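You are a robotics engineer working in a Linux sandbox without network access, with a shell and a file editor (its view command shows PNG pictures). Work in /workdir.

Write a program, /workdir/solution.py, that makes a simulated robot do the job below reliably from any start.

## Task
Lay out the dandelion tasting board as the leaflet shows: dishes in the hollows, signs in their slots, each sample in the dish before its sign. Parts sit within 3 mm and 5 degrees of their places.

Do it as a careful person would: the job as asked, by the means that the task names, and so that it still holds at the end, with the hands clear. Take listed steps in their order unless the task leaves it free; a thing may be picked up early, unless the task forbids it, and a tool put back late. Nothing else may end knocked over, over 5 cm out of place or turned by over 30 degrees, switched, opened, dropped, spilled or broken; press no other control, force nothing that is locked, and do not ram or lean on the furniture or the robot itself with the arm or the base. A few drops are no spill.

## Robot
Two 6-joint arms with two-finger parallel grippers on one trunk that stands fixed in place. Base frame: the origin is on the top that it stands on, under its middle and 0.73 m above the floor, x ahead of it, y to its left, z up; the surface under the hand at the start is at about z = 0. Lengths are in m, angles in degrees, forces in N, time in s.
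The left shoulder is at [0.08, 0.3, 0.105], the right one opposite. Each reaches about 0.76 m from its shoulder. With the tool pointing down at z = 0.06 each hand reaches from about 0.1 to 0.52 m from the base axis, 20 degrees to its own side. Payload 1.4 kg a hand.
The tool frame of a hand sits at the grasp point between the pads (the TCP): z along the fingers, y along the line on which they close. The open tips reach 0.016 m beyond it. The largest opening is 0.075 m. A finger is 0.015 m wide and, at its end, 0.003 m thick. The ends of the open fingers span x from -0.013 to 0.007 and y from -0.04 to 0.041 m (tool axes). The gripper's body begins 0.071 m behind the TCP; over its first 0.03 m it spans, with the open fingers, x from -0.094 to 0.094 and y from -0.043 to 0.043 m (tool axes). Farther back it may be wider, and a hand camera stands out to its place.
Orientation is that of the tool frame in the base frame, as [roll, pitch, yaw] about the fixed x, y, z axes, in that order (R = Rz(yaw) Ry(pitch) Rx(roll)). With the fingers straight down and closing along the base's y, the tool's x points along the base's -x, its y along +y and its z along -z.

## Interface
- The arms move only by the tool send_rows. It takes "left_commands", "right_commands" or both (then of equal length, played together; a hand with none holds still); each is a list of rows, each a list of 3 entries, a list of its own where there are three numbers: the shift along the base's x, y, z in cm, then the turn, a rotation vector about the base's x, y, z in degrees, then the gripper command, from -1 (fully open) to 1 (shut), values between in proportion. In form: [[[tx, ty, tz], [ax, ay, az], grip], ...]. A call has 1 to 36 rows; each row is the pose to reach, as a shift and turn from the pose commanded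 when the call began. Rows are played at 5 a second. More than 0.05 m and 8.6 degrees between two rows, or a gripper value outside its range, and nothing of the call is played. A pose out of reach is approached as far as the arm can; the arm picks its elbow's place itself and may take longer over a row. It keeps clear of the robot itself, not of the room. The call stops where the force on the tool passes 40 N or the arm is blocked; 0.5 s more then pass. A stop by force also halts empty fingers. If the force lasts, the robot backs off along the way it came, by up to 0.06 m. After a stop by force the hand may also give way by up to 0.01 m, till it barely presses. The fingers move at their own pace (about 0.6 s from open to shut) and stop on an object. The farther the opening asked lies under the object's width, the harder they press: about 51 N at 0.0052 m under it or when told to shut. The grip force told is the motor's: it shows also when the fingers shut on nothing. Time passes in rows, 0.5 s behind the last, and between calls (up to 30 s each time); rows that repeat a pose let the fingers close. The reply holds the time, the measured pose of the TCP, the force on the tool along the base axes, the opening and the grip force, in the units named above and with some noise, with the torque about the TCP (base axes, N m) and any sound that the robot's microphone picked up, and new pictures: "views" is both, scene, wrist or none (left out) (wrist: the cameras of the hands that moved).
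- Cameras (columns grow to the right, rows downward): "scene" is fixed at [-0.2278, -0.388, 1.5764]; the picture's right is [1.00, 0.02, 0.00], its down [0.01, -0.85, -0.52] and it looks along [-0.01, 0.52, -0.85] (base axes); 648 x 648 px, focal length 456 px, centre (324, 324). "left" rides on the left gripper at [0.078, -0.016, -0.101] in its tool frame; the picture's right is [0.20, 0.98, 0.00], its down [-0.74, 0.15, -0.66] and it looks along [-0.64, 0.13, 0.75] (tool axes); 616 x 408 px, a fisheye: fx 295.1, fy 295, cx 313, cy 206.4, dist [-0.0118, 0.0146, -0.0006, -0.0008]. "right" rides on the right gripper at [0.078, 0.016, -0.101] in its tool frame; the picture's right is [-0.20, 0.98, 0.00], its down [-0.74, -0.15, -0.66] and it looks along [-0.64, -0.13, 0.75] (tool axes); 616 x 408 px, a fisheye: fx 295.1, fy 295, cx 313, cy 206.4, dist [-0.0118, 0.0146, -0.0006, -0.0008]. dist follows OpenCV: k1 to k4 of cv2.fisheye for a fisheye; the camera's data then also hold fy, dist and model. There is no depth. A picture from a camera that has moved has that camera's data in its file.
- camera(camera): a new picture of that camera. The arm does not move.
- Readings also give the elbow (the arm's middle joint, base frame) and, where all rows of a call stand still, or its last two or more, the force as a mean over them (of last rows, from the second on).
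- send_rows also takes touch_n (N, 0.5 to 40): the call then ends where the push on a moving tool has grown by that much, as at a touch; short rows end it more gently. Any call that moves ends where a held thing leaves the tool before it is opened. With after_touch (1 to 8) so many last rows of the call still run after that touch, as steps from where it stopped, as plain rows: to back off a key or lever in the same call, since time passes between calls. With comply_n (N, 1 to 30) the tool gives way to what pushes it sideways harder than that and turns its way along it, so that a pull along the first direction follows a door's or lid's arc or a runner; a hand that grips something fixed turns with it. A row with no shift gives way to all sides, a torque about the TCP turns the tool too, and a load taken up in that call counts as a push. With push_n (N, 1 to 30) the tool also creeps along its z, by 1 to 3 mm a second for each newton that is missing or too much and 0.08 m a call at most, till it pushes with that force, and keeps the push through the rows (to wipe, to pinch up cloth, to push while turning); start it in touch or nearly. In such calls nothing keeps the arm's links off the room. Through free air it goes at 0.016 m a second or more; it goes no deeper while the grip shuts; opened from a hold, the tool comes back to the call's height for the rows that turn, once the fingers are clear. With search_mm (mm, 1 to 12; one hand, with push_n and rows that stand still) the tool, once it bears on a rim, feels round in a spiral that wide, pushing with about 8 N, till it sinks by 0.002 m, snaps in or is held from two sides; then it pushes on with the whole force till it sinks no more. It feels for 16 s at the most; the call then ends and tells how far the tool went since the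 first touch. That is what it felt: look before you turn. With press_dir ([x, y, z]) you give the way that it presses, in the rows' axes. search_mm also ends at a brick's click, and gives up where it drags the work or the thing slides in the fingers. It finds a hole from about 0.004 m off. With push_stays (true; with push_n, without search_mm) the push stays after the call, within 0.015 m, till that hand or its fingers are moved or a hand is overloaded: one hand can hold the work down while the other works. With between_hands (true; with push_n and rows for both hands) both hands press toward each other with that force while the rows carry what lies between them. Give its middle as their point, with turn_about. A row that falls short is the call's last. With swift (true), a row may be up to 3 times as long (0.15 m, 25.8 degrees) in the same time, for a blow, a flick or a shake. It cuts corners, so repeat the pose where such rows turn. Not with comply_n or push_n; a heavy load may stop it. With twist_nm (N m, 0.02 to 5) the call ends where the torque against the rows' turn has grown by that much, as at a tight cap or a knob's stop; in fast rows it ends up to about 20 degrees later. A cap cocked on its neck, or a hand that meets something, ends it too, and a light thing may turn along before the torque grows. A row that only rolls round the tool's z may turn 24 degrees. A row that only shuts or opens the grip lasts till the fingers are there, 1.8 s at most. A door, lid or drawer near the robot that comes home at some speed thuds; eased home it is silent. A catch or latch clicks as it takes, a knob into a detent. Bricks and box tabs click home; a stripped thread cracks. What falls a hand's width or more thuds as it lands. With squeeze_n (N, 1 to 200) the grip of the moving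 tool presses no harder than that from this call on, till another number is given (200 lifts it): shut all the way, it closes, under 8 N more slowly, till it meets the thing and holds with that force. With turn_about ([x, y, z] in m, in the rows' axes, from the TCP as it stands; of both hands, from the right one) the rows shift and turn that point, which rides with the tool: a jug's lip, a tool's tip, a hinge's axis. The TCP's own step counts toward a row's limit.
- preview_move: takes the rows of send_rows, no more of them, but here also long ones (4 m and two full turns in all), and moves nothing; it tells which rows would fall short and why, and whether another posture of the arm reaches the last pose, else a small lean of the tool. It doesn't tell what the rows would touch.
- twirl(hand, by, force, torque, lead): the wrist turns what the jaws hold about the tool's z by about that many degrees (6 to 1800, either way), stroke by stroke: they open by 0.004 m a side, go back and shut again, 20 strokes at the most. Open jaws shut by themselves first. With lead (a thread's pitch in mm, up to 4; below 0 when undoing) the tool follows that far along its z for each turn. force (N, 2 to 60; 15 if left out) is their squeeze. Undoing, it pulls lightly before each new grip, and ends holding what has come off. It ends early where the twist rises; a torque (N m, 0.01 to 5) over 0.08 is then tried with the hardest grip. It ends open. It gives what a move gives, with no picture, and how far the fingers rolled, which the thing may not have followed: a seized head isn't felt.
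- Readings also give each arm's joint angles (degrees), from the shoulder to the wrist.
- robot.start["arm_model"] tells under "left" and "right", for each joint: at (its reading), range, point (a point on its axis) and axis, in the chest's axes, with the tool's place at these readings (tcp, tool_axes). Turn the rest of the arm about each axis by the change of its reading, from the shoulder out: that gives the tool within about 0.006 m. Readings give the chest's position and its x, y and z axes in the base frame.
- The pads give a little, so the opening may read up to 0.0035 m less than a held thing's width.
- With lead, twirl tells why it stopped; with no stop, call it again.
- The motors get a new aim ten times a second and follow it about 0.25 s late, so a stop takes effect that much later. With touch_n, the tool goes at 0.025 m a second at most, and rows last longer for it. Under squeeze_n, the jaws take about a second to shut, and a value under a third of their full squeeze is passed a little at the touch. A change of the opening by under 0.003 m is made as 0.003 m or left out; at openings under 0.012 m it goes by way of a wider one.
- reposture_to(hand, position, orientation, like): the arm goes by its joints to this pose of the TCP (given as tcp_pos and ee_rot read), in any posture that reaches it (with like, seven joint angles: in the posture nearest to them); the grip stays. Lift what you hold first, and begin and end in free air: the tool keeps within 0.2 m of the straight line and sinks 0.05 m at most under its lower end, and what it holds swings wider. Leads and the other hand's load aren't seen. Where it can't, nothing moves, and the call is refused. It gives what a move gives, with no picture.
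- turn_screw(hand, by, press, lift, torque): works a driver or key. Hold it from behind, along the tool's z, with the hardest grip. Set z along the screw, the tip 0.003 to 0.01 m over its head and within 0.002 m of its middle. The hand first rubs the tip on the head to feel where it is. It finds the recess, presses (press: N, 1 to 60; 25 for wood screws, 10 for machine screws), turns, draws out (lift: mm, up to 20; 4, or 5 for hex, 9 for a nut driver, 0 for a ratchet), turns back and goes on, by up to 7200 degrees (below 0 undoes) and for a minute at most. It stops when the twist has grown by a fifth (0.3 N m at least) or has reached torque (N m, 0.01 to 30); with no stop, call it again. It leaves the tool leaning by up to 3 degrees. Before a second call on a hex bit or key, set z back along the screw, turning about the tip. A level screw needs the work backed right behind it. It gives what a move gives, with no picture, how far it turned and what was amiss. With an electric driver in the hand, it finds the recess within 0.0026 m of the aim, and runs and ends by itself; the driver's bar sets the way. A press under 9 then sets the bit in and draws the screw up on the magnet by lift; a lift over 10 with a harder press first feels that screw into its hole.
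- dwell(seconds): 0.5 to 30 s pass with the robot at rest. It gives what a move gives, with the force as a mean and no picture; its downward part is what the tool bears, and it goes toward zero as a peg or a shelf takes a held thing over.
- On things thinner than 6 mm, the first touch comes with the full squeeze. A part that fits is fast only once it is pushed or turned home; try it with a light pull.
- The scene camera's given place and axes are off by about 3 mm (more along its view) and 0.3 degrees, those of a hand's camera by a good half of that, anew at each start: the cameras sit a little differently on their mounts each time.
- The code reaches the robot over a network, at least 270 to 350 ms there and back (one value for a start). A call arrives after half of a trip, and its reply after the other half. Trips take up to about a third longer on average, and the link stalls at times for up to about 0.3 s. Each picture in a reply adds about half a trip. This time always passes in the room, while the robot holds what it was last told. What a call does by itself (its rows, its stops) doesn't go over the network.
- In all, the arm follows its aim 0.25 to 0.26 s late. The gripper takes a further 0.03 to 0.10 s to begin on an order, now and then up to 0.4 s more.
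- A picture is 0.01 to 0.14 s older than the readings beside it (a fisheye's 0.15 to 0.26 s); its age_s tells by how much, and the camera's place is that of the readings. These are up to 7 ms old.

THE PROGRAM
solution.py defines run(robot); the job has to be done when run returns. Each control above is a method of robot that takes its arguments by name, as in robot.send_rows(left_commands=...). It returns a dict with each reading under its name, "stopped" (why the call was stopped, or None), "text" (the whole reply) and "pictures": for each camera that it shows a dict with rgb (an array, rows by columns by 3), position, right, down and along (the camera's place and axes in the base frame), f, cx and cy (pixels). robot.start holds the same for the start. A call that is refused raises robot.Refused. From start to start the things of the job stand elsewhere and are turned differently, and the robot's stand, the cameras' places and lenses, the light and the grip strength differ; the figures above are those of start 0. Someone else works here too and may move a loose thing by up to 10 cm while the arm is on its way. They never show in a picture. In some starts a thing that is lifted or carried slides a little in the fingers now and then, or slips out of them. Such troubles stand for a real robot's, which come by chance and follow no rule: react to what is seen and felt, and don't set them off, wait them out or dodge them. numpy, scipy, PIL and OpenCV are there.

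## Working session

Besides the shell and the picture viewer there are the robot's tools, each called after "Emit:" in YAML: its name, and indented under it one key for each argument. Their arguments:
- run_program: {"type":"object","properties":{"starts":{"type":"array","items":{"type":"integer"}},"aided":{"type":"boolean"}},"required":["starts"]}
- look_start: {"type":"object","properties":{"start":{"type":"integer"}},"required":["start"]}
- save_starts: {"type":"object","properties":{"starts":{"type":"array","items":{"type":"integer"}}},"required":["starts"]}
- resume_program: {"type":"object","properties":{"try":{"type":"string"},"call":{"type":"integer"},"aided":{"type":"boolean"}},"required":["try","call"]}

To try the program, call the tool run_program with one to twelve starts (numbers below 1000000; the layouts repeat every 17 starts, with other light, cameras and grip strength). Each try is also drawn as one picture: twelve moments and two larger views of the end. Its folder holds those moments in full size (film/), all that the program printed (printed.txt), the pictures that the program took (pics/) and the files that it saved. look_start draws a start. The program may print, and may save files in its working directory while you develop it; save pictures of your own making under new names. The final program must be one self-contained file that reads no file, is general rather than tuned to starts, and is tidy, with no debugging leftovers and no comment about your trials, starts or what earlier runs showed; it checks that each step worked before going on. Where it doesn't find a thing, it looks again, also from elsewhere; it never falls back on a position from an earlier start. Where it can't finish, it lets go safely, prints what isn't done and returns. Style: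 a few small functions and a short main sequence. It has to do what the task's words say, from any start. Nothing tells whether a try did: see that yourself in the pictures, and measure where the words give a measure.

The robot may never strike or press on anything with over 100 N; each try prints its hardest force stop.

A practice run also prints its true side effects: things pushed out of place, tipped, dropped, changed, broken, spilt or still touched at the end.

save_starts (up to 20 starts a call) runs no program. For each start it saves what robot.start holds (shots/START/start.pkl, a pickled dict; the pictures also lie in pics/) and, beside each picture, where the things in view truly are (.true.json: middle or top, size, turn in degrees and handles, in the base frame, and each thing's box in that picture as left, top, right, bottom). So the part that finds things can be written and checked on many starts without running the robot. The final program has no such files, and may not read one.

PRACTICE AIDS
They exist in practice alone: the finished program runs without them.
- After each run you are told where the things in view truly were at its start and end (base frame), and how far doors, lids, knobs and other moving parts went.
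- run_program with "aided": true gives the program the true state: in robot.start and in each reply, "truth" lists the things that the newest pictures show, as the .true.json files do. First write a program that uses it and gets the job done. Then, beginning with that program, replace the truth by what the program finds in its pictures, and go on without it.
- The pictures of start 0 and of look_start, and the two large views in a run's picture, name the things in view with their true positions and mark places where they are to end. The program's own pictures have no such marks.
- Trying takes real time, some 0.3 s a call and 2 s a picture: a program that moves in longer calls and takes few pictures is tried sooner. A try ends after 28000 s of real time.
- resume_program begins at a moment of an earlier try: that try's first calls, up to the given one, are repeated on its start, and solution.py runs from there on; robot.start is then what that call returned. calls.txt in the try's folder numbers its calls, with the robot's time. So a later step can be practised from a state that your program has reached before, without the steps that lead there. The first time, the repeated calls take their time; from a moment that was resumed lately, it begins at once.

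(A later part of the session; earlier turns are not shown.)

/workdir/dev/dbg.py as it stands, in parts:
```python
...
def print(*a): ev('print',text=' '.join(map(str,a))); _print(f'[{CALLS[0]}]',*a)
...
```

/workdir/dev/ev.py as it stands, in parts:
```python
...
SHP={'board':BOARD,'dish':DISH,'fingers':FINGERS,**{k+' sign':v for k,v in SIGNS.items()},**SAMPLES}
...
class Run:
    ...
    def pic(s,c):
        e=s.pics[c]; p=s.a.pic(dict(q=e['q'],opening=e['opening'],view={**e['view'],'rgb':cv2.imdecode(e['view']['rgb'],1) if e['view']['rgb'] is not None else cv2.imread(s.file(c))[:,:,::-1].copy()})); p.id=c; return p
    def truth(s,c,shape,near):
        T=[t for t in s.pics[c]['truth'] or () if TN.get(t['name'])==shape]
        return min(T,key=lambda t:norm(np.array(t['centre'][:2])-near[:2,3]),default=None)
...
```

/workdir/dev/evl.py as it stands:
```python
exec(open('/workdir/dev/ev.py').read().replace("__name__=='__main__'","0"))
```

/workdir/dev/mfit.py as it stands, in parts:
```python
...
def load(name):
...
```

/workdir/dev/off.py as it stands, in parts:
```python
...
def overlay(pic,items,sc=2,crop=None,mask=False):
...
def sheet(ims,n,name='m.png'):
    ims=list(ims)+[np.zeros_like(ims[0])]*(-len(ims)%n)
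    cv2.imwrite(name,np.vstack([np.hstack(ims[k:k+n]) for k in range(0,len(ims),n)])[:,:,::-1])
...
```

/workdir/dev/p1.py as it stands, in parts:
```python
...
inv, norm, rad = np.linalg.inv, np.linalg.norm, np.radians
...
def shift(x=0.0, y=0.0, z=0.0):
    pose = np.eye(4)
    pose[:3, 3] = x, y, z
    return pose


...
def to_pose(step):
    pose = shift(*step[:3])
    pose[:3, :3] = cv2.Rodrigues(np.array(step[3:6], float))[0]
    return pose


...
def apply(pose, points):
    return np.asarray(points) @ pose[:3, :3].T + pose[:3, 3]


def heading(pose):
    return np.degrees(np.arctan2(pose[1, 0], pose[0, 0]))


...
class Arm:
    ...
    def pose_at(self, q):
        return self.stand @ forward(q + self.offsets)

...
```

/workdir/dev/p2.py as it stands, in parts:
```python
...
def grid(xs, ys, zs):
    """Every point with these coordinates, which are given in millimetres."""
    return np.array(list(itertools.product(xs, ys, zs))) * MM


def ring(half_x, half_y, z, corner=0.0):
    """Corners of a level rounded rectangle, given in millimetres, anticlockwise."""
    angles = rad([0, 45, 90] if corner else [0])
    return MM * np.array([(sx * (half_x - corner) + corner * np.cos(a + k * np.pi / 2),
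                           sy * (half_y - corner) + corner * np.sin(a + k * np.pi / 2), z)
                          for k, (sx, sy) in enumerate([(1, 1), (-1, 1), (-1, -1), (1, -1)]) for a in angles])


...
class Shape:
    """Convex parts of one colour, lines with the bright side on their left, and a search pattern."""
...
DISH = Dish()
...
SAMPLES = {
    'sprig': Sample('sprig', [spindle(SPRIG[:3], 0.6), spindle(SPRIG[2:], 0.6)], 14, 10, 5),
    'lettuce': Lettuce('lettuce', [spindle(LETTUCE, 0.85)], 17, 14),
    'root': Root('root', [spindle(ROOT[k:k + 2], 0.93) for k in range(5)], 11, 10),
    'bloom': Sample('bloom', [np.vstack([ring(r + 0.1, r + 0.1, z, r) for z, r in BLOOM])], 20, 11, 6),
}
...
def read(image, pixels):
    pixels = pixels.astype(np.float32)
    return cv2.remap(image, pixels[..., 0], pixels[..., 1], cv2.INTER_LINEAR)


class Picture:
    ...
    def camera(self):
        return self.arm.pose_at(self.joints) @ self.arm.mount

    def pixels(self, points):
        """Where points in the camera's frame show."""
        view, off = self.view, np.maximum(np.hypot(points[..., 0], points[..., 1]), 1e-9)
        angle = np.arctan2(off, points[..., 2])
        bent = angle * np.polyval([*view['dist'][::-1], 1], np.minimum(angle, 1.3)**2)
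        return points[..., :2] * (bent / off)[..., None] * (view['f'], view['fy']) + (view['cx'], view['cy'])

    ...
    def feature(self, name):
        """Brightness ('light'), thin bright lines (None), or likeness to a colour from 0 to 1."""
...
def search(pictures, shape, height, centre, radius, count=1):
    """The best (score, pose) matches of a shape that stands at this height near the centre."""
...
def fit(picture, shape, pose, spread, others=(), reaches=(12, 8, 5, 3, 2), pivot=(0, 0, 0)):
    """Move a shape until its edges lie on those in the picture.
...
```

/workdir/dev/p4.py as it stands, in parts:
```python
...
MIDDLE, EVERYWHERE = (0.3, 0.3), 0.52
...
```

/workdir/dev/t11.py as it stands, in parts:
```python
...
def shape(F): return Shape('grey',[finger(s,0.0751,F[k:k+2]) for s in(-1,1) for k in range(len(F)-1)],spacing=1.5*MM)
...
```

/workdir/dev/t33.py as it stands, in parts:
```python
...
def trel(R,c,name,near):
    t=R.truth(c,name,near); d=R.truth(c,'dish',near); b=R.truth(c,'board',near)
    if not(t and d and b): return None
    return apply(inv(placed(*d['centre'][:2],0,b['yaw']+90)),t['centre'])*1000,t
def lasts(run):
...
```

View /workdir/dev/m.png

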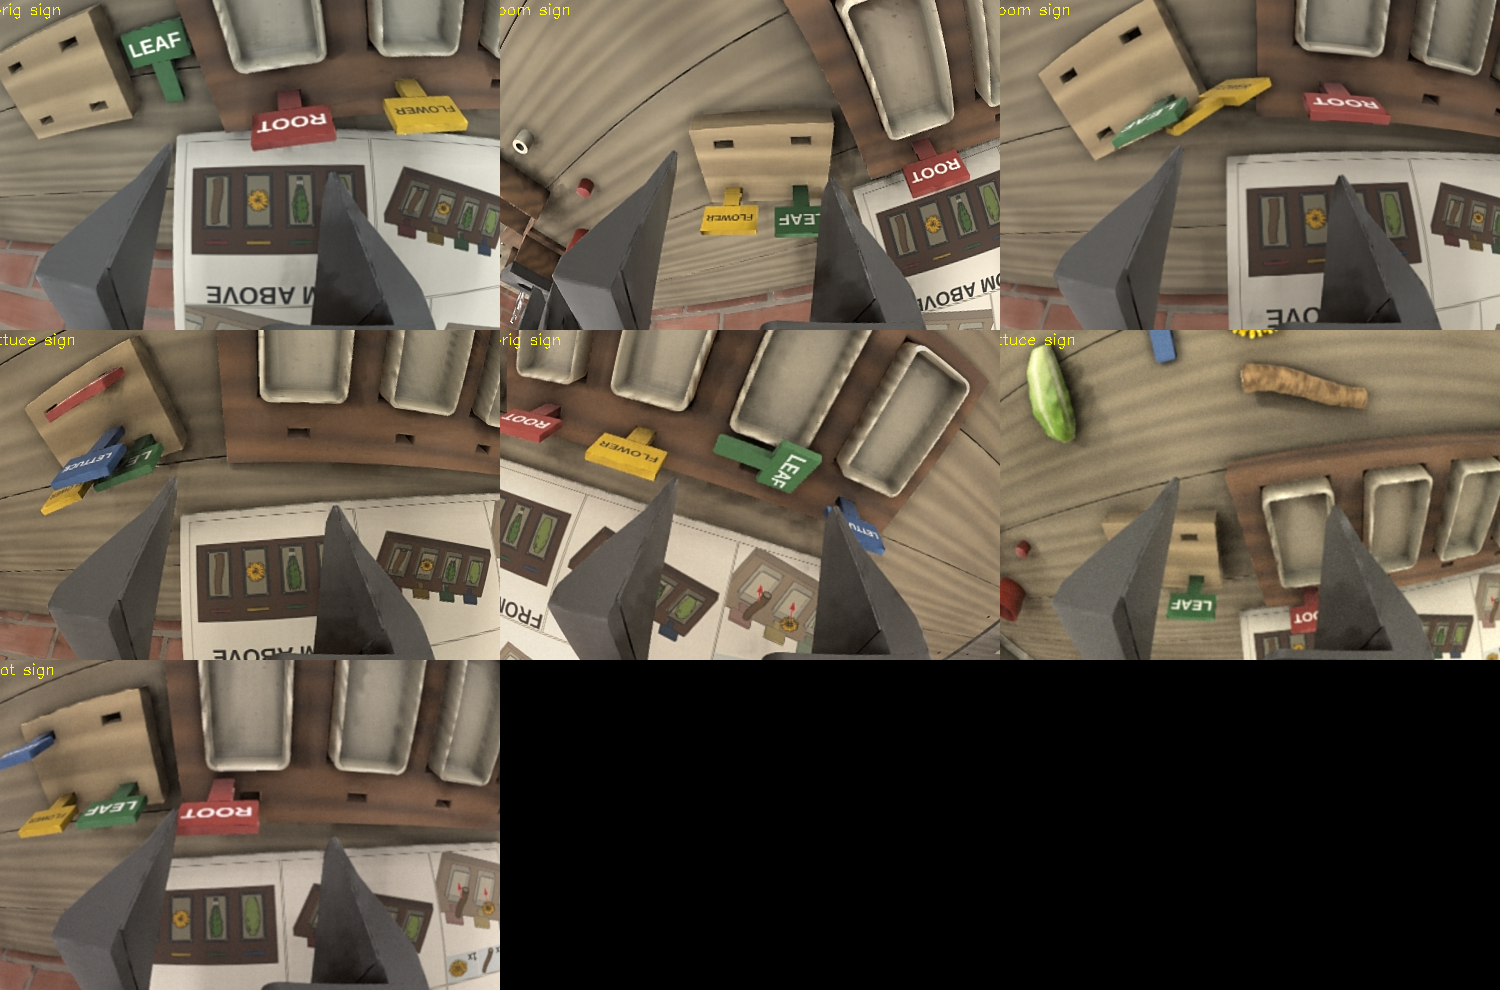

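View /workdir/dev/m2.png

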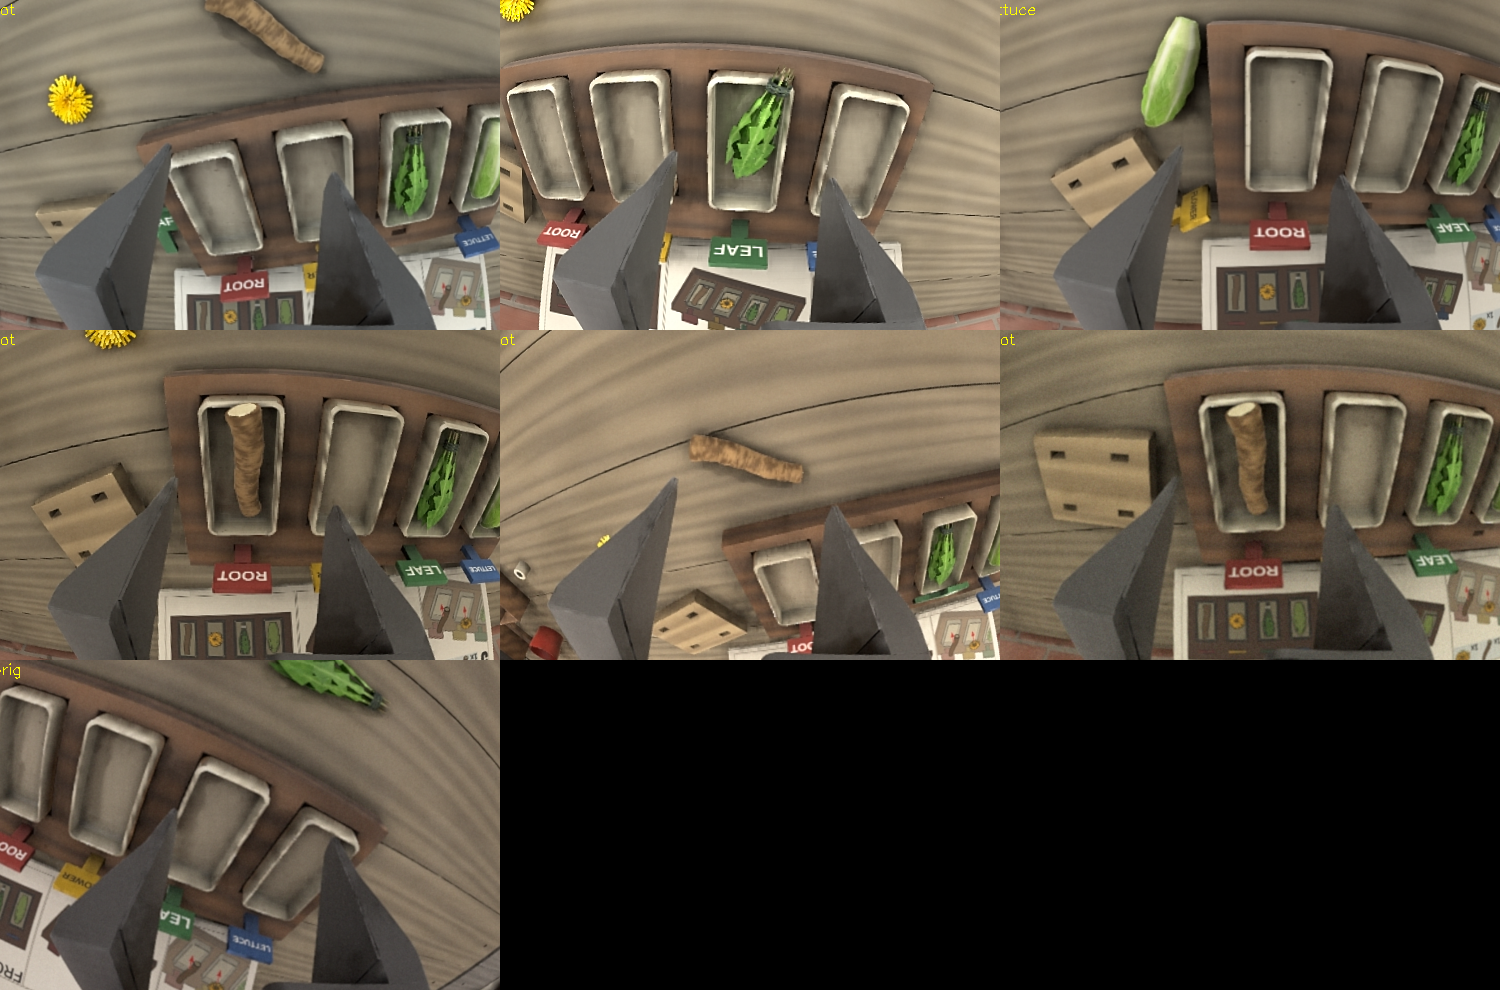

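```bash
cd /workdir/dev; python3 lg.py 021_start149 341 404 | grep -v "allows\|rise"; python3 lg.py 021_start139 268 306 | grep -v "allows\|rise\|sweep"; python3 -c "
exec(open('evl.py').read())
R=Run('021_start149'); ims=[]
for c in R.pics:
    if 190<c<214:
        t=R.truth(c,'lettuce sign',np.eye(4)); p=R.pic(c)
        if t:
            l=apply(inv(p.camera()),t['centre']); ims.append((norm(l),cv2.resize(cv2.getRectSubPix(p.view['rgb'],(160,120),tuple(map(float,p.pixels(l)))),None,fx=2,fy=2)))
sheet([i for _,i in sorted(ims,key=lambda a:a[0])[:3]],3)
"
```

```text
341 find/go op74.6 <0.78 e[ 6 0 -9] y1 t12/0>
345 take_hold/go op32.6 <0.67 e[ 4 1 -9] y-1 t12/0>
346 move/take_hold op32.6 miss[ 0.7 -0.4 0. ] z81 <0.63 e[ 6 1 -9] y-1 t12/0>
347 move/take_hold op32.6 miss[-0.6 -0.2 -1.1] z49 <0.64 e[ 8 1 -9] y-2 t12/0>
348 move/take_hold op32.6 miss[-0.4 0.5 -0. ] z48 <0.53 e[ 8 2 -9] y-1 t12/0> PRINT Trying again: the root is no longer where it was
351 find/go op75.0 <0.76 e[ 6 -1 -9] y1 t12/0>
355 take_hold/go op31.4 <0.68 e[ 8 1 -9] y-1 t12/0>
356 move/take_hold op31.4 miss[-0.4 -0.1 -0.3] z80 <0.55 e[10 1 -9] y-1 t12/0> PRINT Trying again: the root is no longer where it was
359 find/go op74.6 <0.76 e[ 6 0 -9] y1 t12/0>
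363 take_hold/go op32.6 <0.68 e[ 3 0 -9] y-0 t12/0>
364 move/take_hold op32.6 miss[0.3 0.2 2.4] z80 <0.70 e[ 2 2 -9] y-1 t12/0>
365 move/take_hold op32.6 miss[ 0.1 0.4 -1.8] z48 <0.61 e[ 4 2 -9] y-1 t12/0>
366 move/take_hold op32.6 miss[-1.2 0.4 -1.7] z48 <0.63 e[ 3 2 -9] y-1 t12/0>
367 take_hold/grip op19.0 g8
368 take_hold/look op19.0 g7 <0.41 e[ 3 5 -9] y4 t12/0>
371 carry_to/go op19.0 g7 <0.37 e[ 1  2 -11] y1 t12/4>
372 move/carry_to op19.0 g8 miss[-0.1 -0.7 -0.5] z82 <0.61 e[ 2  3 -10] y-3 t10/3>
373 carry_to/hover op19.0 g8 miss[ 0.5 -0.  0.1] z72 <0.56 e[ 4  3 -11] y-3 t8/0>
374 carry_to/hover op19.0 g7 miss[-0.4 1. -0.7] z53 <0.50 e[ 4  3 -11] y-2 t8/1>
375 carry_to/hover op19.0 g7 miss[ 1.1 -0.2 -0.1] z54 <0.39 e[ 4  3 -12] y-1 t9/0>
376 carry_to/hover op19.0 g7 miss[ 1.7 -1.3 2.7] z55 <0.60 e[10 0 -4] y-0 t3/1>
377 carry_to/hover op19.0 g7 miss[ 1.9 -0.7 2.7] z48 <0.30 e[ 9  0 -13] y-0 t13/1> PRINT Trying again: the root has shifted in the fingers
380 carry_to/go op19.0 g7 <0.34 e[ 7  2 -12] y1 t16/3>
381 put_back/carry_to op19.0 g7 miss[-1.7 0.9 -2.3] z83 <0.79 e[ 15  5 -11] y2 t16/1>
382 put_back/carry_to op19.0 g7 miss[ 3.1 -0.8 3. ] z55
383 let_go/grip op22.0
386 find/go op74.8 <0.72 e[ 6  0 -10] y3 t14/0>
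390 take_hold/go op29.8 <0.65 e[ 5  2 -10] y-1 t14/0>
391 move/take_hold op29.8 miss[ 1.2 0.1 -1.1] z81 <0.64 e[ 7  2 -10] y-1 t14/0>
392 move/take_hold op29.8 miss[-0.3 0.3 1. ] z49 <0.56 e[ 10  3 -10] y0 t14/0>
393 move/take_hold op29.8 miss[ 0.5 -0.5 -1.3] z48 <0.57 e[ 9  2 -10] y-1 t14/0>
394 take_hold/grip op18.8 g8
395 take_hold/look op18.8 g7 <0.42 e[ 9  4 -10] y3 t14/0>
398 carry_to/go op18.8 g7 <0.61 e[ 7  1 -13] y-1 t13/6>
399 move/carry_to op18.8 g7 miss[-1. -0.4 -0.4] z79 <0.51 e[ 8  3 -11] y-0 t8/1>
400 carry_to/hover op18.8 g7 miss[-0.2 -0.3 1.4] z70 <0.75 e[13 0 -6] y1 t17/0>
401 carry_to/hover op18.8 g8 miss[ 0.1 0.1 -0.3] z70 <0.72 e[11 0 -6] y1 t14/2>
402 carry_to/hover op18.8 g7 miss[0.8 0.6 0.5] z71 <0.64 e[12 2 -5] y1 t16/1>
403 carry_to/hover op18.8 g8 miss[ 3.1 -1.9 1.9] z51 <0.40 e[13 1 -4] y-0 t7/6>
404 carry_to/hover op18.8 g8 miss[ 3.3 -0.1 2.6] z50 <0.54 e[20 2 0] y2 t10/4> PRINT Trying again: the place of the root is no longer where it wa

268 find/go op74.9 <0.20 e[36 65 21] y17 t46/0>
272 take_hold/go op54.1 <0.72 e[ 0 -2 -3] y1 t46/0>
273 move/take_hold op54.1 miss[ 0.8 0. -0.5] z58 <0.67 e[ 1 -2 -3] y1 t46/0>
274 move/take_hold op54.1 miss[-0.5 0.2 0.2] z26 <0.59 e[ 3 -2 -3] y2 t46/0>
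275 move/take_hold op54.1 miss[0.4 0.4 0.5] z26 <0.56 e[ 3 -3 -3] y2 t46/0>
276 take_hold/grip op30.7 g9
277 take_hold/look op30.0 g4 <0.61 e[ 4 -3 -3] y1 t46/0>
280 carry_to/go op30.0 g4 <0.69 e[1 0 0] y2 t46/1>
281 move/carry_to op30.0 g4 miss[ 1.1 0.5 -0.3] z78 <0.60 e[ 2 0 -1] y3 t47/0>
282 carry_to/hover op30.0 g4 miss[-0.9 0.2 -0.5] z70 <0.64 e[0 0 0] y2 t47/0>
283 carry_to/hover op30.0 g5 miss[-0.5 -0.  0.1] z70 <0.66 e[1 0 0] y3 t47/0>
284 carry_to/hover op30.0 g4 miss[ 0.5 -1.1 0.3] z53 <0.60 e[ 1 -1 0] y3 t47/0>
285 let_go/grip op33.0
288 find/go op74.9 <0.64 e[ 4 1 -3] y-0 t46/0>
292 take_hold/go op36.0 <0.73 e[ 1 0 -3] y1 t46/0>
293 move/take_hold op36.0 miss[-0.4 0.2 0.7] z84 <0.62 e[ 3 1 -3] y0 t46/0>
294 move/take_hold op36.0 miss[-0.3 0.2 -0.7] z52 <0.61 e[ 4 1 -3] y1 t46/0>
295 take_hold/grip op28.7 g6
296 take_hold/look op28.7 g7 <0.71 e[ 4 0 -3] y1 t46/0>
299 carry_to/go op28.7 g6 <0.54 e[ 1 -1 0] y-1 t46/1>
300 move/carry_to op28.7 g6 miss[ 0.6 0.1 -0.4] z78 <0.68 e[ 1 0 -1] y2 t46/0>
301 carry_to/hover op28.7 g7 miss[-0.5 0.4 0.2] z72 <0.65 e[ 1 -1 0] y0 t46/1>
302 carry_to/hover op28.7 g6 miss[-0.2 0.4 -0.1] z71 <0.57 e[ 1 -1 -1] y1 t46/1>
303 carry_to/hover op28.7 g7 miss[-0.3 -0.2 0.6] z55 <0.73 e[ 3 0 -1] y1 t46/0>
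304 carry_to/hover op28.7 g7 miss[0.5 0.2 0. ] z56 <0.70 e[ 3 0 -2] y1 t46/0>
305 let_go/grip op32.0
```

View /workdir/dev/m.png

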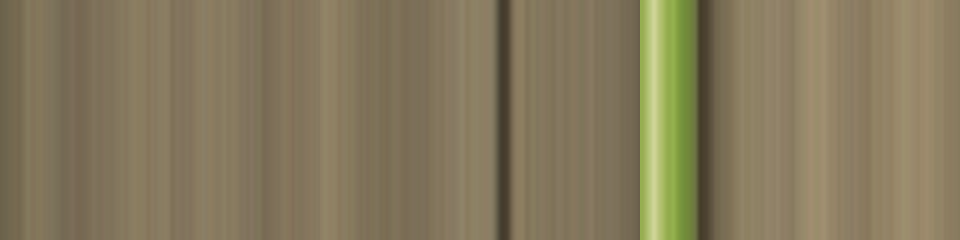

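```bash
cd /workdir/dev; python3 -c "
exec(open('evl.py').read())
ims=[]
for n,name,lo,hi in (('021_start149','lettuce sign',190,214),('021_start136','sprig sign',248,273),('021_start139','bloom sign',183,208),('021_start139','bloom sign',380,406)):
  R=Run(n); L=[]
  for c in R.pics:
    if lo<=c<hi:
        t=R.truth(c,name,np.eye(4)); p=R.pic(c)
        if t:
            l=apply(inv(p.camera()),t['centre']); u=p.pixels(l)
            if 60<u[0]<556 and 50<u[1]<200: L.append((norm(l),cv2.resize(cv2.getRectSubPix(p.view['rgb'],(160,120),tuple(map(float,u))),None,fx=2,fy=2)))
  print(t); ims+=([i for _,i in sorted(L,key=lambda a:a[0])]*2)[:2]
sheet(ims,4)
"; python3 - <<'EOF'
import json,glob
f=sorted(glob.glob('/workdir/shots/*/pics/*scene*.true.json'))[0]
d=json.load(open(f)); d=d if isinstance(d,list) else list(d.values())[0]
for t in d:
    if 'sign' in t['name'] or 'bloom' in t['name']: print(t)
EOF
```

```text
{'name': 'lettuce sign', 'centre': [0.216, 0.134, 0.003], 'size': [0.046, 0.006, 0.064], 'yaw': -95.0, 'tilt': 90, 'foot_top_z': [0.0, 0.006]}
{'name': 'leaf sign', 'centre': [0.474, 0.115, 0.003], 'size': [0.046, 0.006, 0.064], 'yaw': -85.0, 'tilt': 90, 'foot_top_z': [0.0, 0.006]}
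{'name': 'flower sign', 'centre': [0.416, 0.163, 0.042], 'size': [0.046, 0.006, 0.064], 'yaw': 108.0, 'tilt': 132, 'foot_top_z': [0.003, 0.08]}
{'name': 'flower sign', 'centre': [0.42, 0.155, 0.027], 'size': [0.046, 0.006, 0.064], 'yaw': 107.0, 'tilt': 97, 'foot_top_z': [0.0, 0.054]}Traceback (most recent call last):
  File "<stdin>", line 4, in <module>
TypeError: 'float' object is not iterable
```

View /workdir/dev/m.png

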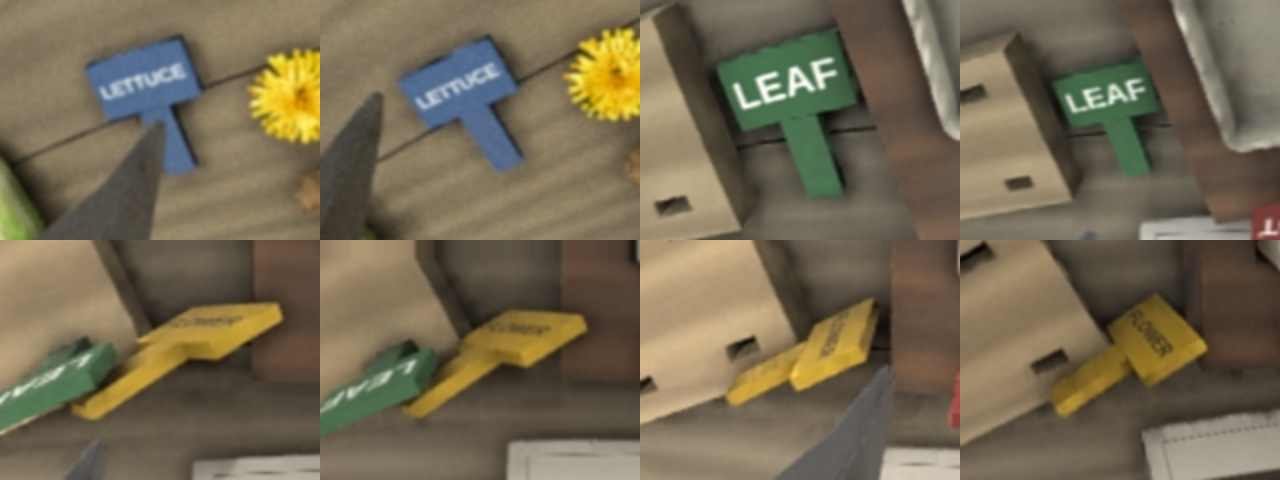

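```bash
cd /workdir/dev; cat > t51.py <<'EOF'
exec(open("/workdir/dev/t33.py").read().split("\nif __name__")[0])
name=sys.argv[1]
for run in sys.argv[2:]:
  for n,R,k,c,s,d,nx,first in lasts(run):
    if k['name']!=name: continue
    a=trel(R,c,name,s['pose']); b=trel(R,nx,name,s['pose'])
    if not a or not b: continue
    l=inv(d['pose'])@s['pose']; e=apply(l,(0,0,SAMPLES[name].high[2]/2))*1000+[0,0,20]
    tool=R.a.pose_at(R.pics[c]['q']); tl=inv(d['pose'])@tool; st=inv(s['start'])@s['pose']
    print(n[-10:],c,'err',(e-a[0]).round(1),'yawerr %.0f'%((heading(s['pose'])-a[1]['yaw']+180)%360-180),'w %.1f'%k['w'],'tilt %.0f'%np.degrees(np.arctan2(tl[0,2],-tl[2,2])),'s %.2f'%s['support'],'fit-start',(st[:3,3]*1000).round(1),'tcp in part',(apply(inv(s['pose']),tool[:3,3])*1000).round(1),'final',b[0][:2].round(1))
EOF
python3 t51.py sprig 020 021; cat mfit.py; cat obs.py
```

```text
0_start120 214 err [ 1.8 -0.4 -2.5] yawerr -1 w 29.9 tilt -8 s 0.92 fit-start [-0.2 -0.1 -0.2] tcp in part [ 4.7 -0.3 22.9] final [-2.   0.1]
0_start121 217 err [ 0.6 -0.3 -1.8] yawerr -0 w 29.7 tilt 1 s 0.88 fit-start [ 0.3  0.  -0.2] tcp in part [ 1.7 -0.4 22.7] final [-1. -0.]
0_start122 197 err [ 0.8  0.4 -2.6] yawerr -0 w 29.9 tilt 1 s 0.91 fit-start [-0.2 -0.  -0.2] tcp in part [14.9 -0.7 23.6] final [ 0.1 -2. ]
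0_start124 230 err [ 1.1  0.4 -2.9] yawerr -0 w 29.6 tilt 0 s 0.81 fit-start [-0.3  0.3 -0.3] tcp in part [ 5.6 -0.4 23.3] final [-1. -0.]
0_start125 195 err [-0.6  0.1 -1.5] yawerr 0 w 30.7 tilt -0 s 0.86 fit-start [-0.2 -0.1  0.2] tcp in part [ 3.6 -0.2 22.6] final [0. 0.]
0_start126 203 err [-0.5 -0.2 -1.7] yawerr 2 w 30.1 tilt 2 s 0.90 fit-start [ 0.4  0.8 -0.5] tcp in part [ 1.  -1.2 24.3] final [ 1. -0.]
0_start129 212 err [ 0.1  0.6 -2.1] yawerr 0 w 33.0 tilt -0 s 0.81 fit-start [-0.6  0.1 -0.2] tcp in part [ 3.3 -0.7 23.6] final [ 1.1 -0.9]
0_start130 231 err [ 0.8  0.3 -2.6] yawerr -0 w 30.0 tilt 0 s 0.91 fit-start [-0.3  0.3 -0. ] tcp in part [ 3.3 -0.3 23. ] final [-1. -0.]
0_start131 296 err [ 0.2  0.6 -1.7] yawerr 1 w 30.1 tilt -0 s 0.85 fit-start [ 0.1 -0.1 -0.2] tcp in part [ 2.6 -0.5 23.7] final [ 0. -1.]
0_start132 243 err [ 4.1 -0.1 -2.4] yawerr -5 w 30.0 tilt -0 s 0.80 fit-start [-1.6 -0.6 -0.8] tcp in part [ 0.   0.2 24. ] final [-4.  0.]
0_start132 363 err [ 1.9  1.  -3.5] yawerr -2 w 27.6 tilt -7 s 0.88 fit-start [ 0.2  0.  -0.7] tcp in part [ 3.1 -0.1 26.1] final [-2. -2.]
0_start134 220 err [ 1.5  0.8 -2.1] yawerr 0 w 29.9 tilt -0 s 0.88 fit-start [-0.3 -0.  -0. ] tcp in part [ 3.3 -0.5 23.5] final [-2. -1.]
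1_start136 311 err [ 0.7  0.1 -1.8] yawerr 0 w 30.0 tilt 0 s 0.83 fit-start [0.6 0.1 0.1] tcp in part [ 3.3 -0.4 23. ] final [1.1 0.8]
1_start138 305 err [ 10.1   1.9 -13.1] yawerr -1 w 28.8 tilt 18 s 0.74 fit-start [ 0.4  0.4 -0.3] tcp in part [-5.1 -2.6 25.5] final [-8.  -2.1]
1_start138 324 err [  4.9   2.  -11.1] yawerr -3 w 28.4 tilt 2 s 0.82 fit-start [ 0.5  0.  -0.7] tcp in part [ 0.8 -1.8 26.6] final [-2.9 -3.1]
1_start138 345 err [ 1.1  0.6 -1.4] yawerr -1 w 28.4 tilt 0 s 0.88 fit-start [ 0.5  0.1 -0.8] tcp in part [ 2.6  0.5 26.8] final [ 0. -1.]
1_start139 247 err [ 0.4  0.3 -1.2] yawerr -0 w 30.4 tilt 0 s 0.91 fit-start [ 0.4 -0.1  0.4] tcp in part [15.1 -0.3 22.9] final [1.  0.1]
1_start142 241 err [ 0.3 -0.4 -1.7] yawerr 0 w 29.7 tilt -1 s 0.85 fit-start [-0.2 -0.1  0.1] tcp in part [ 2.9 -0.4 23.2] final [1.  0.1]
1_start143 252 err [-0.3  1.  -1.4] yawerr -0 w 30.0 tilt 0 s 0.88 fit-start [-0.2 -0.2 -0. ] tcp in part [ 3.1 -0.4 22.7] final [ 1. -1.]
1_start149 296 err [ 1.2  0.3 -2.3] yawerr -2 w 30.1 tilt -1 s 0.83 fit-start [-1.7 -0.8 -0.4] tcp in part [ 3.7 -0.6 23.4] final [-1.  0.]
1_start152 282 err [-0.   0.6 -2.3] yawerr -0 w 29.9 tilt -0 s 0.91 fit-start [ 0.1 -0.3 -0.1] tcp in part [ 2.5 -0.4 23.3] final [ 1.1 -0.9]
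# fit a sample's model to observations: python3 mfit.py root
exec(open('/workdir/dev/obs.py').read().split("if __name__=='__main__':\n    O=")[0])
O=pickle.load(open('obs.pkl','rb'))
def load(name):
    runs={}; out=[]
    for o in O[name]:
        R=runs.get(o['run']) or runs.setdefault(o['run'],Run(o['run']))
        for k in list(runs):
            if k!=o['run']: del runs[k]
        p=R.pic(o['c']); p.feature(name); p.tint=None
        cam=p.camera(); p.camera=(lambda c: lambda: c)(cam)
        out.append(dict(o,p=p,oth=[Thing(n,SHP[n],q) for n,q in o['others']]))
    return out
def bary(shape,pts):
    E=[];base=0
    for part in shape.parts:
        s=part.simplices+base; E.append(np.r_[s[:,:2],s[:,1:],s[:,::2]]); base+=len(part.points)
    E=np.unique(np.sort(np.vstack(E),1),axis=0); a,b=shape.corners[E[:,0]],shape.corners[E[:,1]]; d=b-a
    t=np.clip(np.einsum('pek,ek->pe',pts[:,None]-a,d)/np.maximum((d*d).sum(1),1e-12),0,1)
    k=norm(a+t[...,None]*d-pts[:,None],axis=2).argmin(1); return E[k,0],E[k,1],t[np.arange(len(pts)),k]
SP={'far':(3,3,1.5,.7,.7,1),'near':(3,3,1.5,.7,.7,1),'grip':(3,3,1.5,.7,.7,1),'high':(.4,.4,.5,1,1,.5),'low':(.3,.3,.4,1,1,.5),'check':(.3,.3,.3,.5,.5,.5)}
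def solve(obs,make,th0,sd,iters=8,reaches=(8,8,6,5,4,4,3,3)):
    th=np.array(th0,float); th0=th.copy(); sd=np.array(sd,float)
    for o in obs: o['d']=np.zeros(6)
    for it in range(iters):
        S=make(th); dC=[(make(th+0.05*sd*e).corners-S.corners)/(0.05*sd@e) for e in np.eye(len(th))]; dC=np.array(dC)
        reach=max(reaches[it],S.ragged); H=np.diag(sd**-2.); g=(th-th0)/sd**2; keep=[]; sup=collections.defaultdict(list)
        for o in obs:
            p=o['p']; P=o['pose']@to_pose(o['d']); pts,px,nm,w=measure(p,S,P,o['oth'],reach)
            if len(pts)<15: continue
            M=inv(p.camera())@P; f=lambda q:np.sum((p.pixels(apply(M,q))-px)*nm,1); r=f(pts)
            G=np.array([(f(pts+1e-5*e)-r)/1e-5 for e in np.eye(3)]).T
            a,b,t=bary(S,pts); Jt=np.einsum('tpk,pk->pt',dC[:,a]*(1-t)[:,None]+dC[:,b]*t[:,None],G); Jd=np.c_[G,np.cross(pts,G)]
            W=w/(1.5*S.ragged)**2/(1+(r/max(.8*reach,1.5))**2)**2; s=np.r_[MM*np.array(SP[o['kind']][:3]),rad(SP[o['kind']][3:])]
            D=inv((Jd.T*W)@Jd+np.diag(s**-2.)); B=(Jt.T*W)@Jd; gd=(Jd.T*W)@r+o['d']/s**2
            H+=(Jt.T*W)@Jt-B@D@B.T; g+=(Jt.T*W)@r-B@D@gd; keep.append((o,D,B,gd))
            sup[o['kind']].append((((w>0)&(abs(r)<.75*reach)).mean(),np.sqrt(np.sum(W*r*r)/max(W.sum(),1e-9))))
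        dt=-np.linalg.solve(H,g); th+=dt
        for o,D,B,gd in keep: o['d']-=D@(gd+B.T@dt)
        if it in(0,iters-1): print(it,reach,{k:np.mean(v,0).round(2).tolist() for k,v in sup.items()})
    return th
def assess(obs,S,rng=np.random.default_rng(0)):
    res=collections.defaultdict(list)
    for o in obs:
        held=o['kind'] in('high','low'); st=o['pose']@placed(*rng.normal(0,1*MM,2),0,rng.normal(0,1 if held else 2))
        f=fit(o['p'],S,st,(2.5,1.5,1.5,1,2,1.5) if held else (8,8,.5,.5,.5,10),o['oth'],pivot=(0,0,.008) if held else (0,0,0))
        c=(0,0,.01); e=apply(f.pose,c)-apply(o['pose'],c); ax=o['dish'] if o['dish'] is not None else o['pose']
        ref=([q for n,q in o['others'] if n=='board' or 'sign' in n] or [o['pose']])[0] if o['dish'] is not None else o['pose']; ax=ax@turn(2,np.pi*(ax[:2,0]@ref[:2,0]<0)); l=inv(o['pose'])@f.pose
        res[o['kind']].append([*(e@ax[:3,:3]*1000),heading(l),np.degrees(np.arcsin(-l[2,0])),f.support]); o['fit']=f
    for k,v in sorted(res.items()):
        v=np.array(v); print('%-6s n%d'%(k,len(v)),'mean',v.mean(0).round(2),'sd',v.std(0).round(2),'minsup',np.sort(v[:,5])[:3].round(2))
def show(obs,S,kinds,n=6,sc=2,own=False):
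    ims=[]
    for kind in kinds:
        L=[o for o in obs if o['kind']==kind]
        for o in L[::max(1,len(L)//n)][:n]:
            p=o['p']; P=o['fit'].pose if own else o['pose']@to_pose(o.get('d',np.zeros(6))); cam=p.camera()
            im=cv2.resize(p.view['rgb'],None,fx=sc,fy=sc,interpolation=cv2.INTER_CUBIC)
            pts,px,nm,w=measure(p,S,P,o['oth'],4); u=(p.pixels(apply(inv(cam)@P,pts))+.5)*sc-.5
            for q in u: cv2.circle(im,tuple(int(v) for v in q.round()),1,(0,200,255),-1)
            for q in px[w>0]: cv2.circle(im,tuple(int(v) for v in ((q+.5)*sc-.5).round()),1,(255,0,0),-1)
            cc=(u.min(0)+u.max(0))/2; im=cv2.getRectSubPix(im,(240,400),tuple(float(v) for v in cc)); cv2.putText(im,f"{o['run']} {o['c']}",(3,14),0,.5,(255,255,0),1); ims.append(im)
    sheet(ims,n)
np.set_printoptions(suppress=True,linewidth=170)
# collect observations of samples with true poses: python3 obs.py 018 017
exec(open('/workdir/dev/t33.py').read().split("\nif __name__")[0])
def tpose(t):
    n=TN[t['name']]; return placed(*t['centre'][:2],t['foot_top_z'][0],t['yaw']+(0 if n in SAMPLES else 90))
def things(R,c):
    return [Thing(TN[t['name']],SHP[TN[t['name']]],tpose(t)) for t in R.pics[c]['truth'] if t['name'] in TN]
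def gather(runs):
  O={k:[] for k in SAMPLES}
  for n in sorted(sum((glob.glob(f'/workdir/runs/{r}*') for r in runs),[])):
    if n.endswith('017_start9'): continue
    R=Run(os.path.basename(n)); seen={}; who={e['call']:e['who'] for e in R.ev if e['kind']=='call'}; name=None; lays={}
    for e in R.ev:
        if e['kind']=='lay': name=e['name']
        if e['kind']=='pic': lays[e['call']]=name
    for c,name in lays.items():
        if name not in SAMPLES: continue
        w=who[c]; tool=R.a.pose_at(R.pics[c]['q']); t=R.truth(c,name,tool)
        if not t or t['tilt']>3 or norm(np.subtract(t['centre'],tool[:3,3])[:2])>0.05: continue
        z=t['foot_top_z'][0]
        kind='check' if 'find' in w and abs(z-.024)<.0015 else 'far' if 'find' in w and z<.001 else 'near' if 'take_hold' in w and 'settle' in w and z<.001 else 'grip' if 'look' in w and z<.001 else 'low' if 'hover' in w and z<.036 else 'high' if 'hover' in w else None
        if not kind or seen.get((name,kind),0)>=(2 if kind in('near',) else 1): continue
        T=things(R,c); me=[x for x in T if x.name==name][0]; p=R.pic(c); fix=np.eye(4)
        if kind in('check','low','high'):
            D=[x for x in T if x.shape is DISH]
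            if not D: continue
            D=min(D,key=lambda x:norm((x.pose-me.pose)[:2,3]))
            if norm((D.pose-me.pose)[:2,3])>0.008: continue
            d=fit(p,DISH,D.pose,(4,4,1,.3,.3,1),[x for x in T if x is not D],(8,5,3,2))
            if d.support<.85: continue
            fix=d.pose@inv(D.pose)
        seen[name,kind]=seen.get((name,kind),0)+1
        O[name].append(dict(run=os.path.basename(n),c=c,kind=kind,pose=fix@me.pose,others=[(x.name,fix@x.pose) for x in T if x is not me],tool=tool,dish=fix@D.pose if kind in('check','low','high') else None))
  return O
if __name__=='__main__':
    O=gather(sys.argv[1:]); pickle.dump(O,open('obs.pkl','wb'))
    for k,v in O.items(): print(k,collections.Counter(o['kind'] for o in v))
```

```bash
cd /workdir/dev; cat > t52.py <<'EOF'
exec(open('/workdir/dev/evl.py').read())
def tumble(pictures, shape, pose, turns, probes, N=3000, rounds=14, keep=100, decay=0.78):
    middle = shape.corners.mean(0)
    probes = probes - middle
    spread, random, best = np.r_[0.015, 0.015, 0.015, rad(turns)], np.random.default_rng(0), np.zeros((1, 6))
    for scale in decay**np.arange(rounds):
        trials = random.choice(best, N) + scale * spread * random.normal(size=(N, 6))
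        points = probes @ Rotation.from_rotvec(-trials[:, 3:]).as_matrix() + trials[:, None, :3] + middle
        score = 0
        for picture in pictures:
            pixels = picture.pixels(apply(inv(picture.camera()) @ pose, points))
            score += read(picture.free * (picture.feature(shape.colour) - 0.5), pixels).mean(1)
        best = trials[np.argsort(-score)[:keep]]
    return score.max()/len(pictures), pose @ shift(*middle) @ to_pose(best[0]) @ shift(*-middle)
def near(pictures, pose,n):
    def distance(picture):
        local = apply(inv(picture.camera()) @ pose, grid((-25, 25), (-25, 25), [25]))
        return norm(local[0]) / (read(picture.free, picture.pixels(local)[None]).mean() + 0.01)
    return sorted(pictures, key=distance)[:n]
def sweeps(R):
    who={e['call']:e['who'] for e in R.ev if e['kind']=='call'}; S=[]; prev=False
    for c in R.pics:
        s='sweep' in who[c] or c<=12
        if s and (not prev or len(S[-1])==12): S.append([])
        if s: S[-1].append(c)
        prev=s
    return S
def probes_of(shape,k=0.85):
    if shape is DISH: return shape.inside[::2]
    P=np.vstack([k*p.points+(1-k)*p.points.mean(0) for p in shape.parts])
    return P[::1+len(P)//40] if shape.colour in SAMPLES else np.r_[P,shape.inside]
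if __name__=='__main__':
  ims=[]
  for n,name,after in (('021_start149','lettuce sign',190),('021_start136','sprig sign',248),('021_start139','bloom sign',183),('021_start139','bloom sign',370),('021_start143','sprig sign',211),('021_start149','root',404),('021_start139','lettuce',306)):
    R=Run(n); S=[s for s in sweeps(R) if s[0]>=after][:2]
    for s in S:
        P=[R.pic(c) for c in s]; sh=SHP[name]; t=[t for t in (R.truth(c,name,np.eye(4)) for c in s) if t][0]; t0=time.time()
        seed=Shape(sh.colour,[sh.corners],ring(4,4,50),ring(45,45,50,44)) if 'sign' in name else sh
        out=[]
        for sc,pose in search(P,seed,-0.03 if 'sign' in name else 0.02,MIDDLE,EVERYWHERE,4):
            Q=near(P,pose,3); q,T=tumble(Q,sh,pose,(120,120,120) if 'sign' in name else (0,15,10),probes_of(sh))
            f=max((fit(p,sh,T,(8,8,2,1.5,1.5,10) if 'sign' in name else (8,8,.5,.5,.5,10),(),(16,12,8,5,3,2)) for p in Q[:2]),key=lambda f:f.support)
            out.append((q,f.support,sc,T,f.pose,Q))
        print(n[-3:],name,s[0],'true',t['centre'],t['yaw'],t['tilt'],'%.0fs'%(time.time()-t0),[(round(o[2],2),round(o[0],2),round(o[1],2)) for o in out])
        q,su,sc,T,F,Q=max(out,key=lambda o:o[0])
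        for X in (T,F): print('     ',(apply(X,(0,0,sh.high[2]/2))-t['centre'])*1000,'tilt %.0f'%np.degrees(np.arccos(X[2,2])),end='')
        print()
        if s is S[0]: ims+=[overlay(p,[(sh,T,(0,255,255)),(sh,F,(255,0,255))],2,(220,200)) for p in Q]
  sheet(ims,6)
EOF
python3 t52.py
```

```text
149 lettuce sign 191 true [0.216, 0.134, 0.003] -95.0 90 2s [(np.float64(0.98), np.float32(0.49), np.float64(0.54)), (np.float64(0.33), np.float32(0.0), 0.0), (np.float64(0.33), np.float32(0.0), 0.0), (np.float64(0.33), np.float32(0.0), 0.0)]
      [ 19.67 -14.35 -27.33] tilt 34      [ 16.76 -16.09 -27.58] tilt 33
149 lettuce sign 203 true [0.216, 0.134, 0.003] -95.0 90 2s [(np.float64(0.98), np.float32(0.47), np.float64(0.69)), (np.float64(0.33), np.float32(0.0), 0.0), (np.float64(0.33), np.float32(0.0), 0.0), (np.float64(0.32), np.float32(0.0), 0.0)]
      [  2.75 -11.48 -13.11] tilt 102      [-0.92 -9.48 -8.94] tilt 102
136 sprig sign 250 true [0.474, 0.115, 0.003] -85.0 90 2s [(np.float64(0.81), np.float32(0.26), np.float64(0.43)), (np.float64(0.33), np.float32(0.0), 0.0), (np.float64(0.33), np.float32(0.0), 0.0), (np.float64(0.33), np.float32(0.0), 0.0)]
      [0.77 5.2  4.35] tilt 105      [ 5.38  0.74 -0.28] tilt 104
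136 sprig sign 262 true [0.474, 0.115, 0.003] -85.0 90 2s [(np.float64(0.78), np.float32(0.34), np.float64(0.59)), (np.float64(0.33), np.float32(0.0), 0.0), (np.float64(0.33), np.float32(0.0), 0.0), (np.float64(0.33), np.float32(0.0), 0.0)]
      [-3.24 -8.64  0.57] tilt 121      [-2.72 -9.83 -0.61] tilt 121
139 bloom sign 185 true [0.416, 0.163, 0.042] 108.0 132 2s [(np.float64(0.94), np.float32(0.41), np.float64(0.49)), (np.float64(0.72), np.float32(0.0), 0.0), (np.float64(0.43), np.float32(-0.17), 0.0), (np.float64(0.41), np.float32(-0.17), 0.0)]
      [  4.83   9.17 -16.29] tilt 29      [  4.7   10.98 -17.04] tilt 28
139 bloom sign 197 true [0.416, 0.163, 0.042] 108.0 132 2s [(np.float64(0.88), np.float32(-0.0), np.float64(0.4)), (np.float64(0.84), np.float32(0.45), np.float64(0.5)), (np.float64(0.44), np.float32(0.0), 0.0), (np.float64(0.33), np.float32(0.0), 0.0)]
      [ 15.02   6.68 -17.83] tilt 48      [ 15.42   2.18 -15.53] tilt 48
139 bloom sign 383 true [0.42, 0.155, 0.027] 107.0 97 2s [(np.float64(0.92), np.float32(0.44), np.float64(0.47)), (np.float64(0.71), np.float32(0.0), 0.0), (np.float64(0.41), np.float32(0.0), 0.0), (np.float64(0.38), np.float32(0.0), 0.0)]
      [ 1.41  5.12 -1.86] tilt 134      [ 0.14  4.36 -2.08] tilt 133
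139 bloom sign 395 true [0.42, 0.155, 0.027] 107.0 97 2s [(np.float64(0.91), np.float32(0.0), np.float64(0.42)), (np.float64(0.81), np.float32(0.37), np.float64(0.86)), (np.float64(0.42), np.float32(0.18), np.float64(0.6)), (np.float64(0.33), np.float32(0.0), 0.0)]
      [-0.51  5.03  2.81] tilt 132      [-0.93  5.64  1.85] tilt 132
143 sprig sign 212 true [0.435, 0.374, 0.039] 180.0 90 2s [(np.float64(0.82), np.float32(0.32), np.float64(0.88)), (np.float64(0.33), np.float32(0.0), 0.0), (np.float64(0.33), np.float32(0.0), 0.0), (np.float64(0.33), np.float32(0.0), 0.0)]
      [ 0.02  2.57 -3.06] tilt 84      [ 2.84  3.15 -4.89] tilt 85
143 sprig sign 224 true [0.435, 0.374, 0.039] 180.0 90 2s [(np.float64(0.86), np.float32(0.37), np.float64(0.89)), (np.float64(0.33), np.float32(0.0), 0.0), (np.float64(0.33), np.float32(0.0), 0.0), (np.float64(0.33), np.float32(0.0), 0.0)]
      [ 1.81  0.5  -3.76] tilt 87      [ 2.24  1.73 -4.07] tilt 89
149 root 414 true [0.387, 0.198, 0.045] 2.0 15 2s [(np.float64(0.64), np.float32(0.25), np.float64(0.89)), (np.float64(0.28), np.float32(0.0), 0.0), (np.float64(0.28), np.float32(0.0), 0.0), (np.float64(0.27), np.float32(0.06), np.float64(0.53))]
      [ 5.72 -1.5  -1.78] tilt 23      [0.49 0.07 0.23] tilt 22
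149 root 473 true [0.387, 0.2, 0.044] 2.0 15 2s [(np.float64(0.62), np.float32(0.25), np.float64(0.78)), (np.float64(0.32), np.float32(0.14), np.float64(0.72)), (np.float64(0.28), np.float32(0.0), 0.0), (np.float64(0.28), np.float32(0.0), 0.0)]
      [10.3  -1.85 -2.86] tilt 25      [ 6.67 -1.45 -1.15] tilt 24Traceback (most recent call last):
  File "/workdir/dev/t52.py", line 42, in <module>
    f=max((fit(p,sh,T,(8,8,2,1.5,1.5,10) if 'sign' in name else (8,8,.5,.5,.5,10),(),(16,12,8,5,3,2)) for p in Q[:2]),key=lambda f:f.support)
  File "/workdir/dev/t52.py", line 42, in <genexpr>
    f=max((fit(p,sh,T,(8,8,2,1.5,1.5,10) if 'sign' in name else (8,8,.5,.5,.5,10),(),(16,12,8,5,3,2)) for p in Q[:2]),key=lambda f:f.support)
           ~~~^^^^^^^^^^^^^^^^^^^^^^^^^^^^^^^^^^^^^^^^^^^^^^^^^^^^^^^^^^^^^^^^^^^^^^^^^^^^^^^^^^^^^^^
  File "p2.py", line 349, in fit
    points, pixels, normals, weights = measure(picture, shape, moved(step), others, reach)
                                       ~~~~~~~^^^^^^^^^^^^^^^^^^^^^^^^^^^^^^^^^^^^^^^^^^^^
  File "p2.py", line 323, in measure
    pixels, normals, weights = map(np.concatenate, zip(*(
                                                   ~~~^^^
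        find_edges(picture, marks, feature, inv(camera) @ pose, reach) for marks, feature in groups)))
        ^^^^^^^^^^^^^^^^^^^^^^^^^^^^^^^^^^^^^^^^^^^^^^^^^^^^^^^^^^^^^^^^^^^^^^^^^^^^^^^^^^^^^^^^^^^^^
  File "p2.py", line 324, in <genexpr>
    find_edges(picture, marks, feature, inv(camera) @ pose, reach) for marks, feature in groups)))
    ~~~~~~~~~~^^^^^^^^^^^^^^^^^^^^^^^^^^^^^^^^^^^^^^^^^^^^^^^^^^^^
  File "p2.py", line 302, in find_edges
    profile, free = read(picture.feature(feature), across), read(picture.free, across) > 0.99
                    ~~~~^^^^^^^^^^^^^^^^^^^^^^^^^^^^^^^^^^
  File "p2.py", line 198, in read
    return cv2.remap(image, pixels[..., 0], pixels[..., 1], cv2.INTER_LINEAR)
           ~~~~~~~~~^^^^^^^^^^^^^^^^^^^^^^^^^^^^^^^^^^^^^^^^^^^^^^^^^^^^^^^^^
cv2.error: OpenCV(4.12.0) /io/opencv/modules/imgproc/src/imgwarp.cpp:1703: error: (-215:Assertion failed) !_map1.empty() in function 'remap'
```

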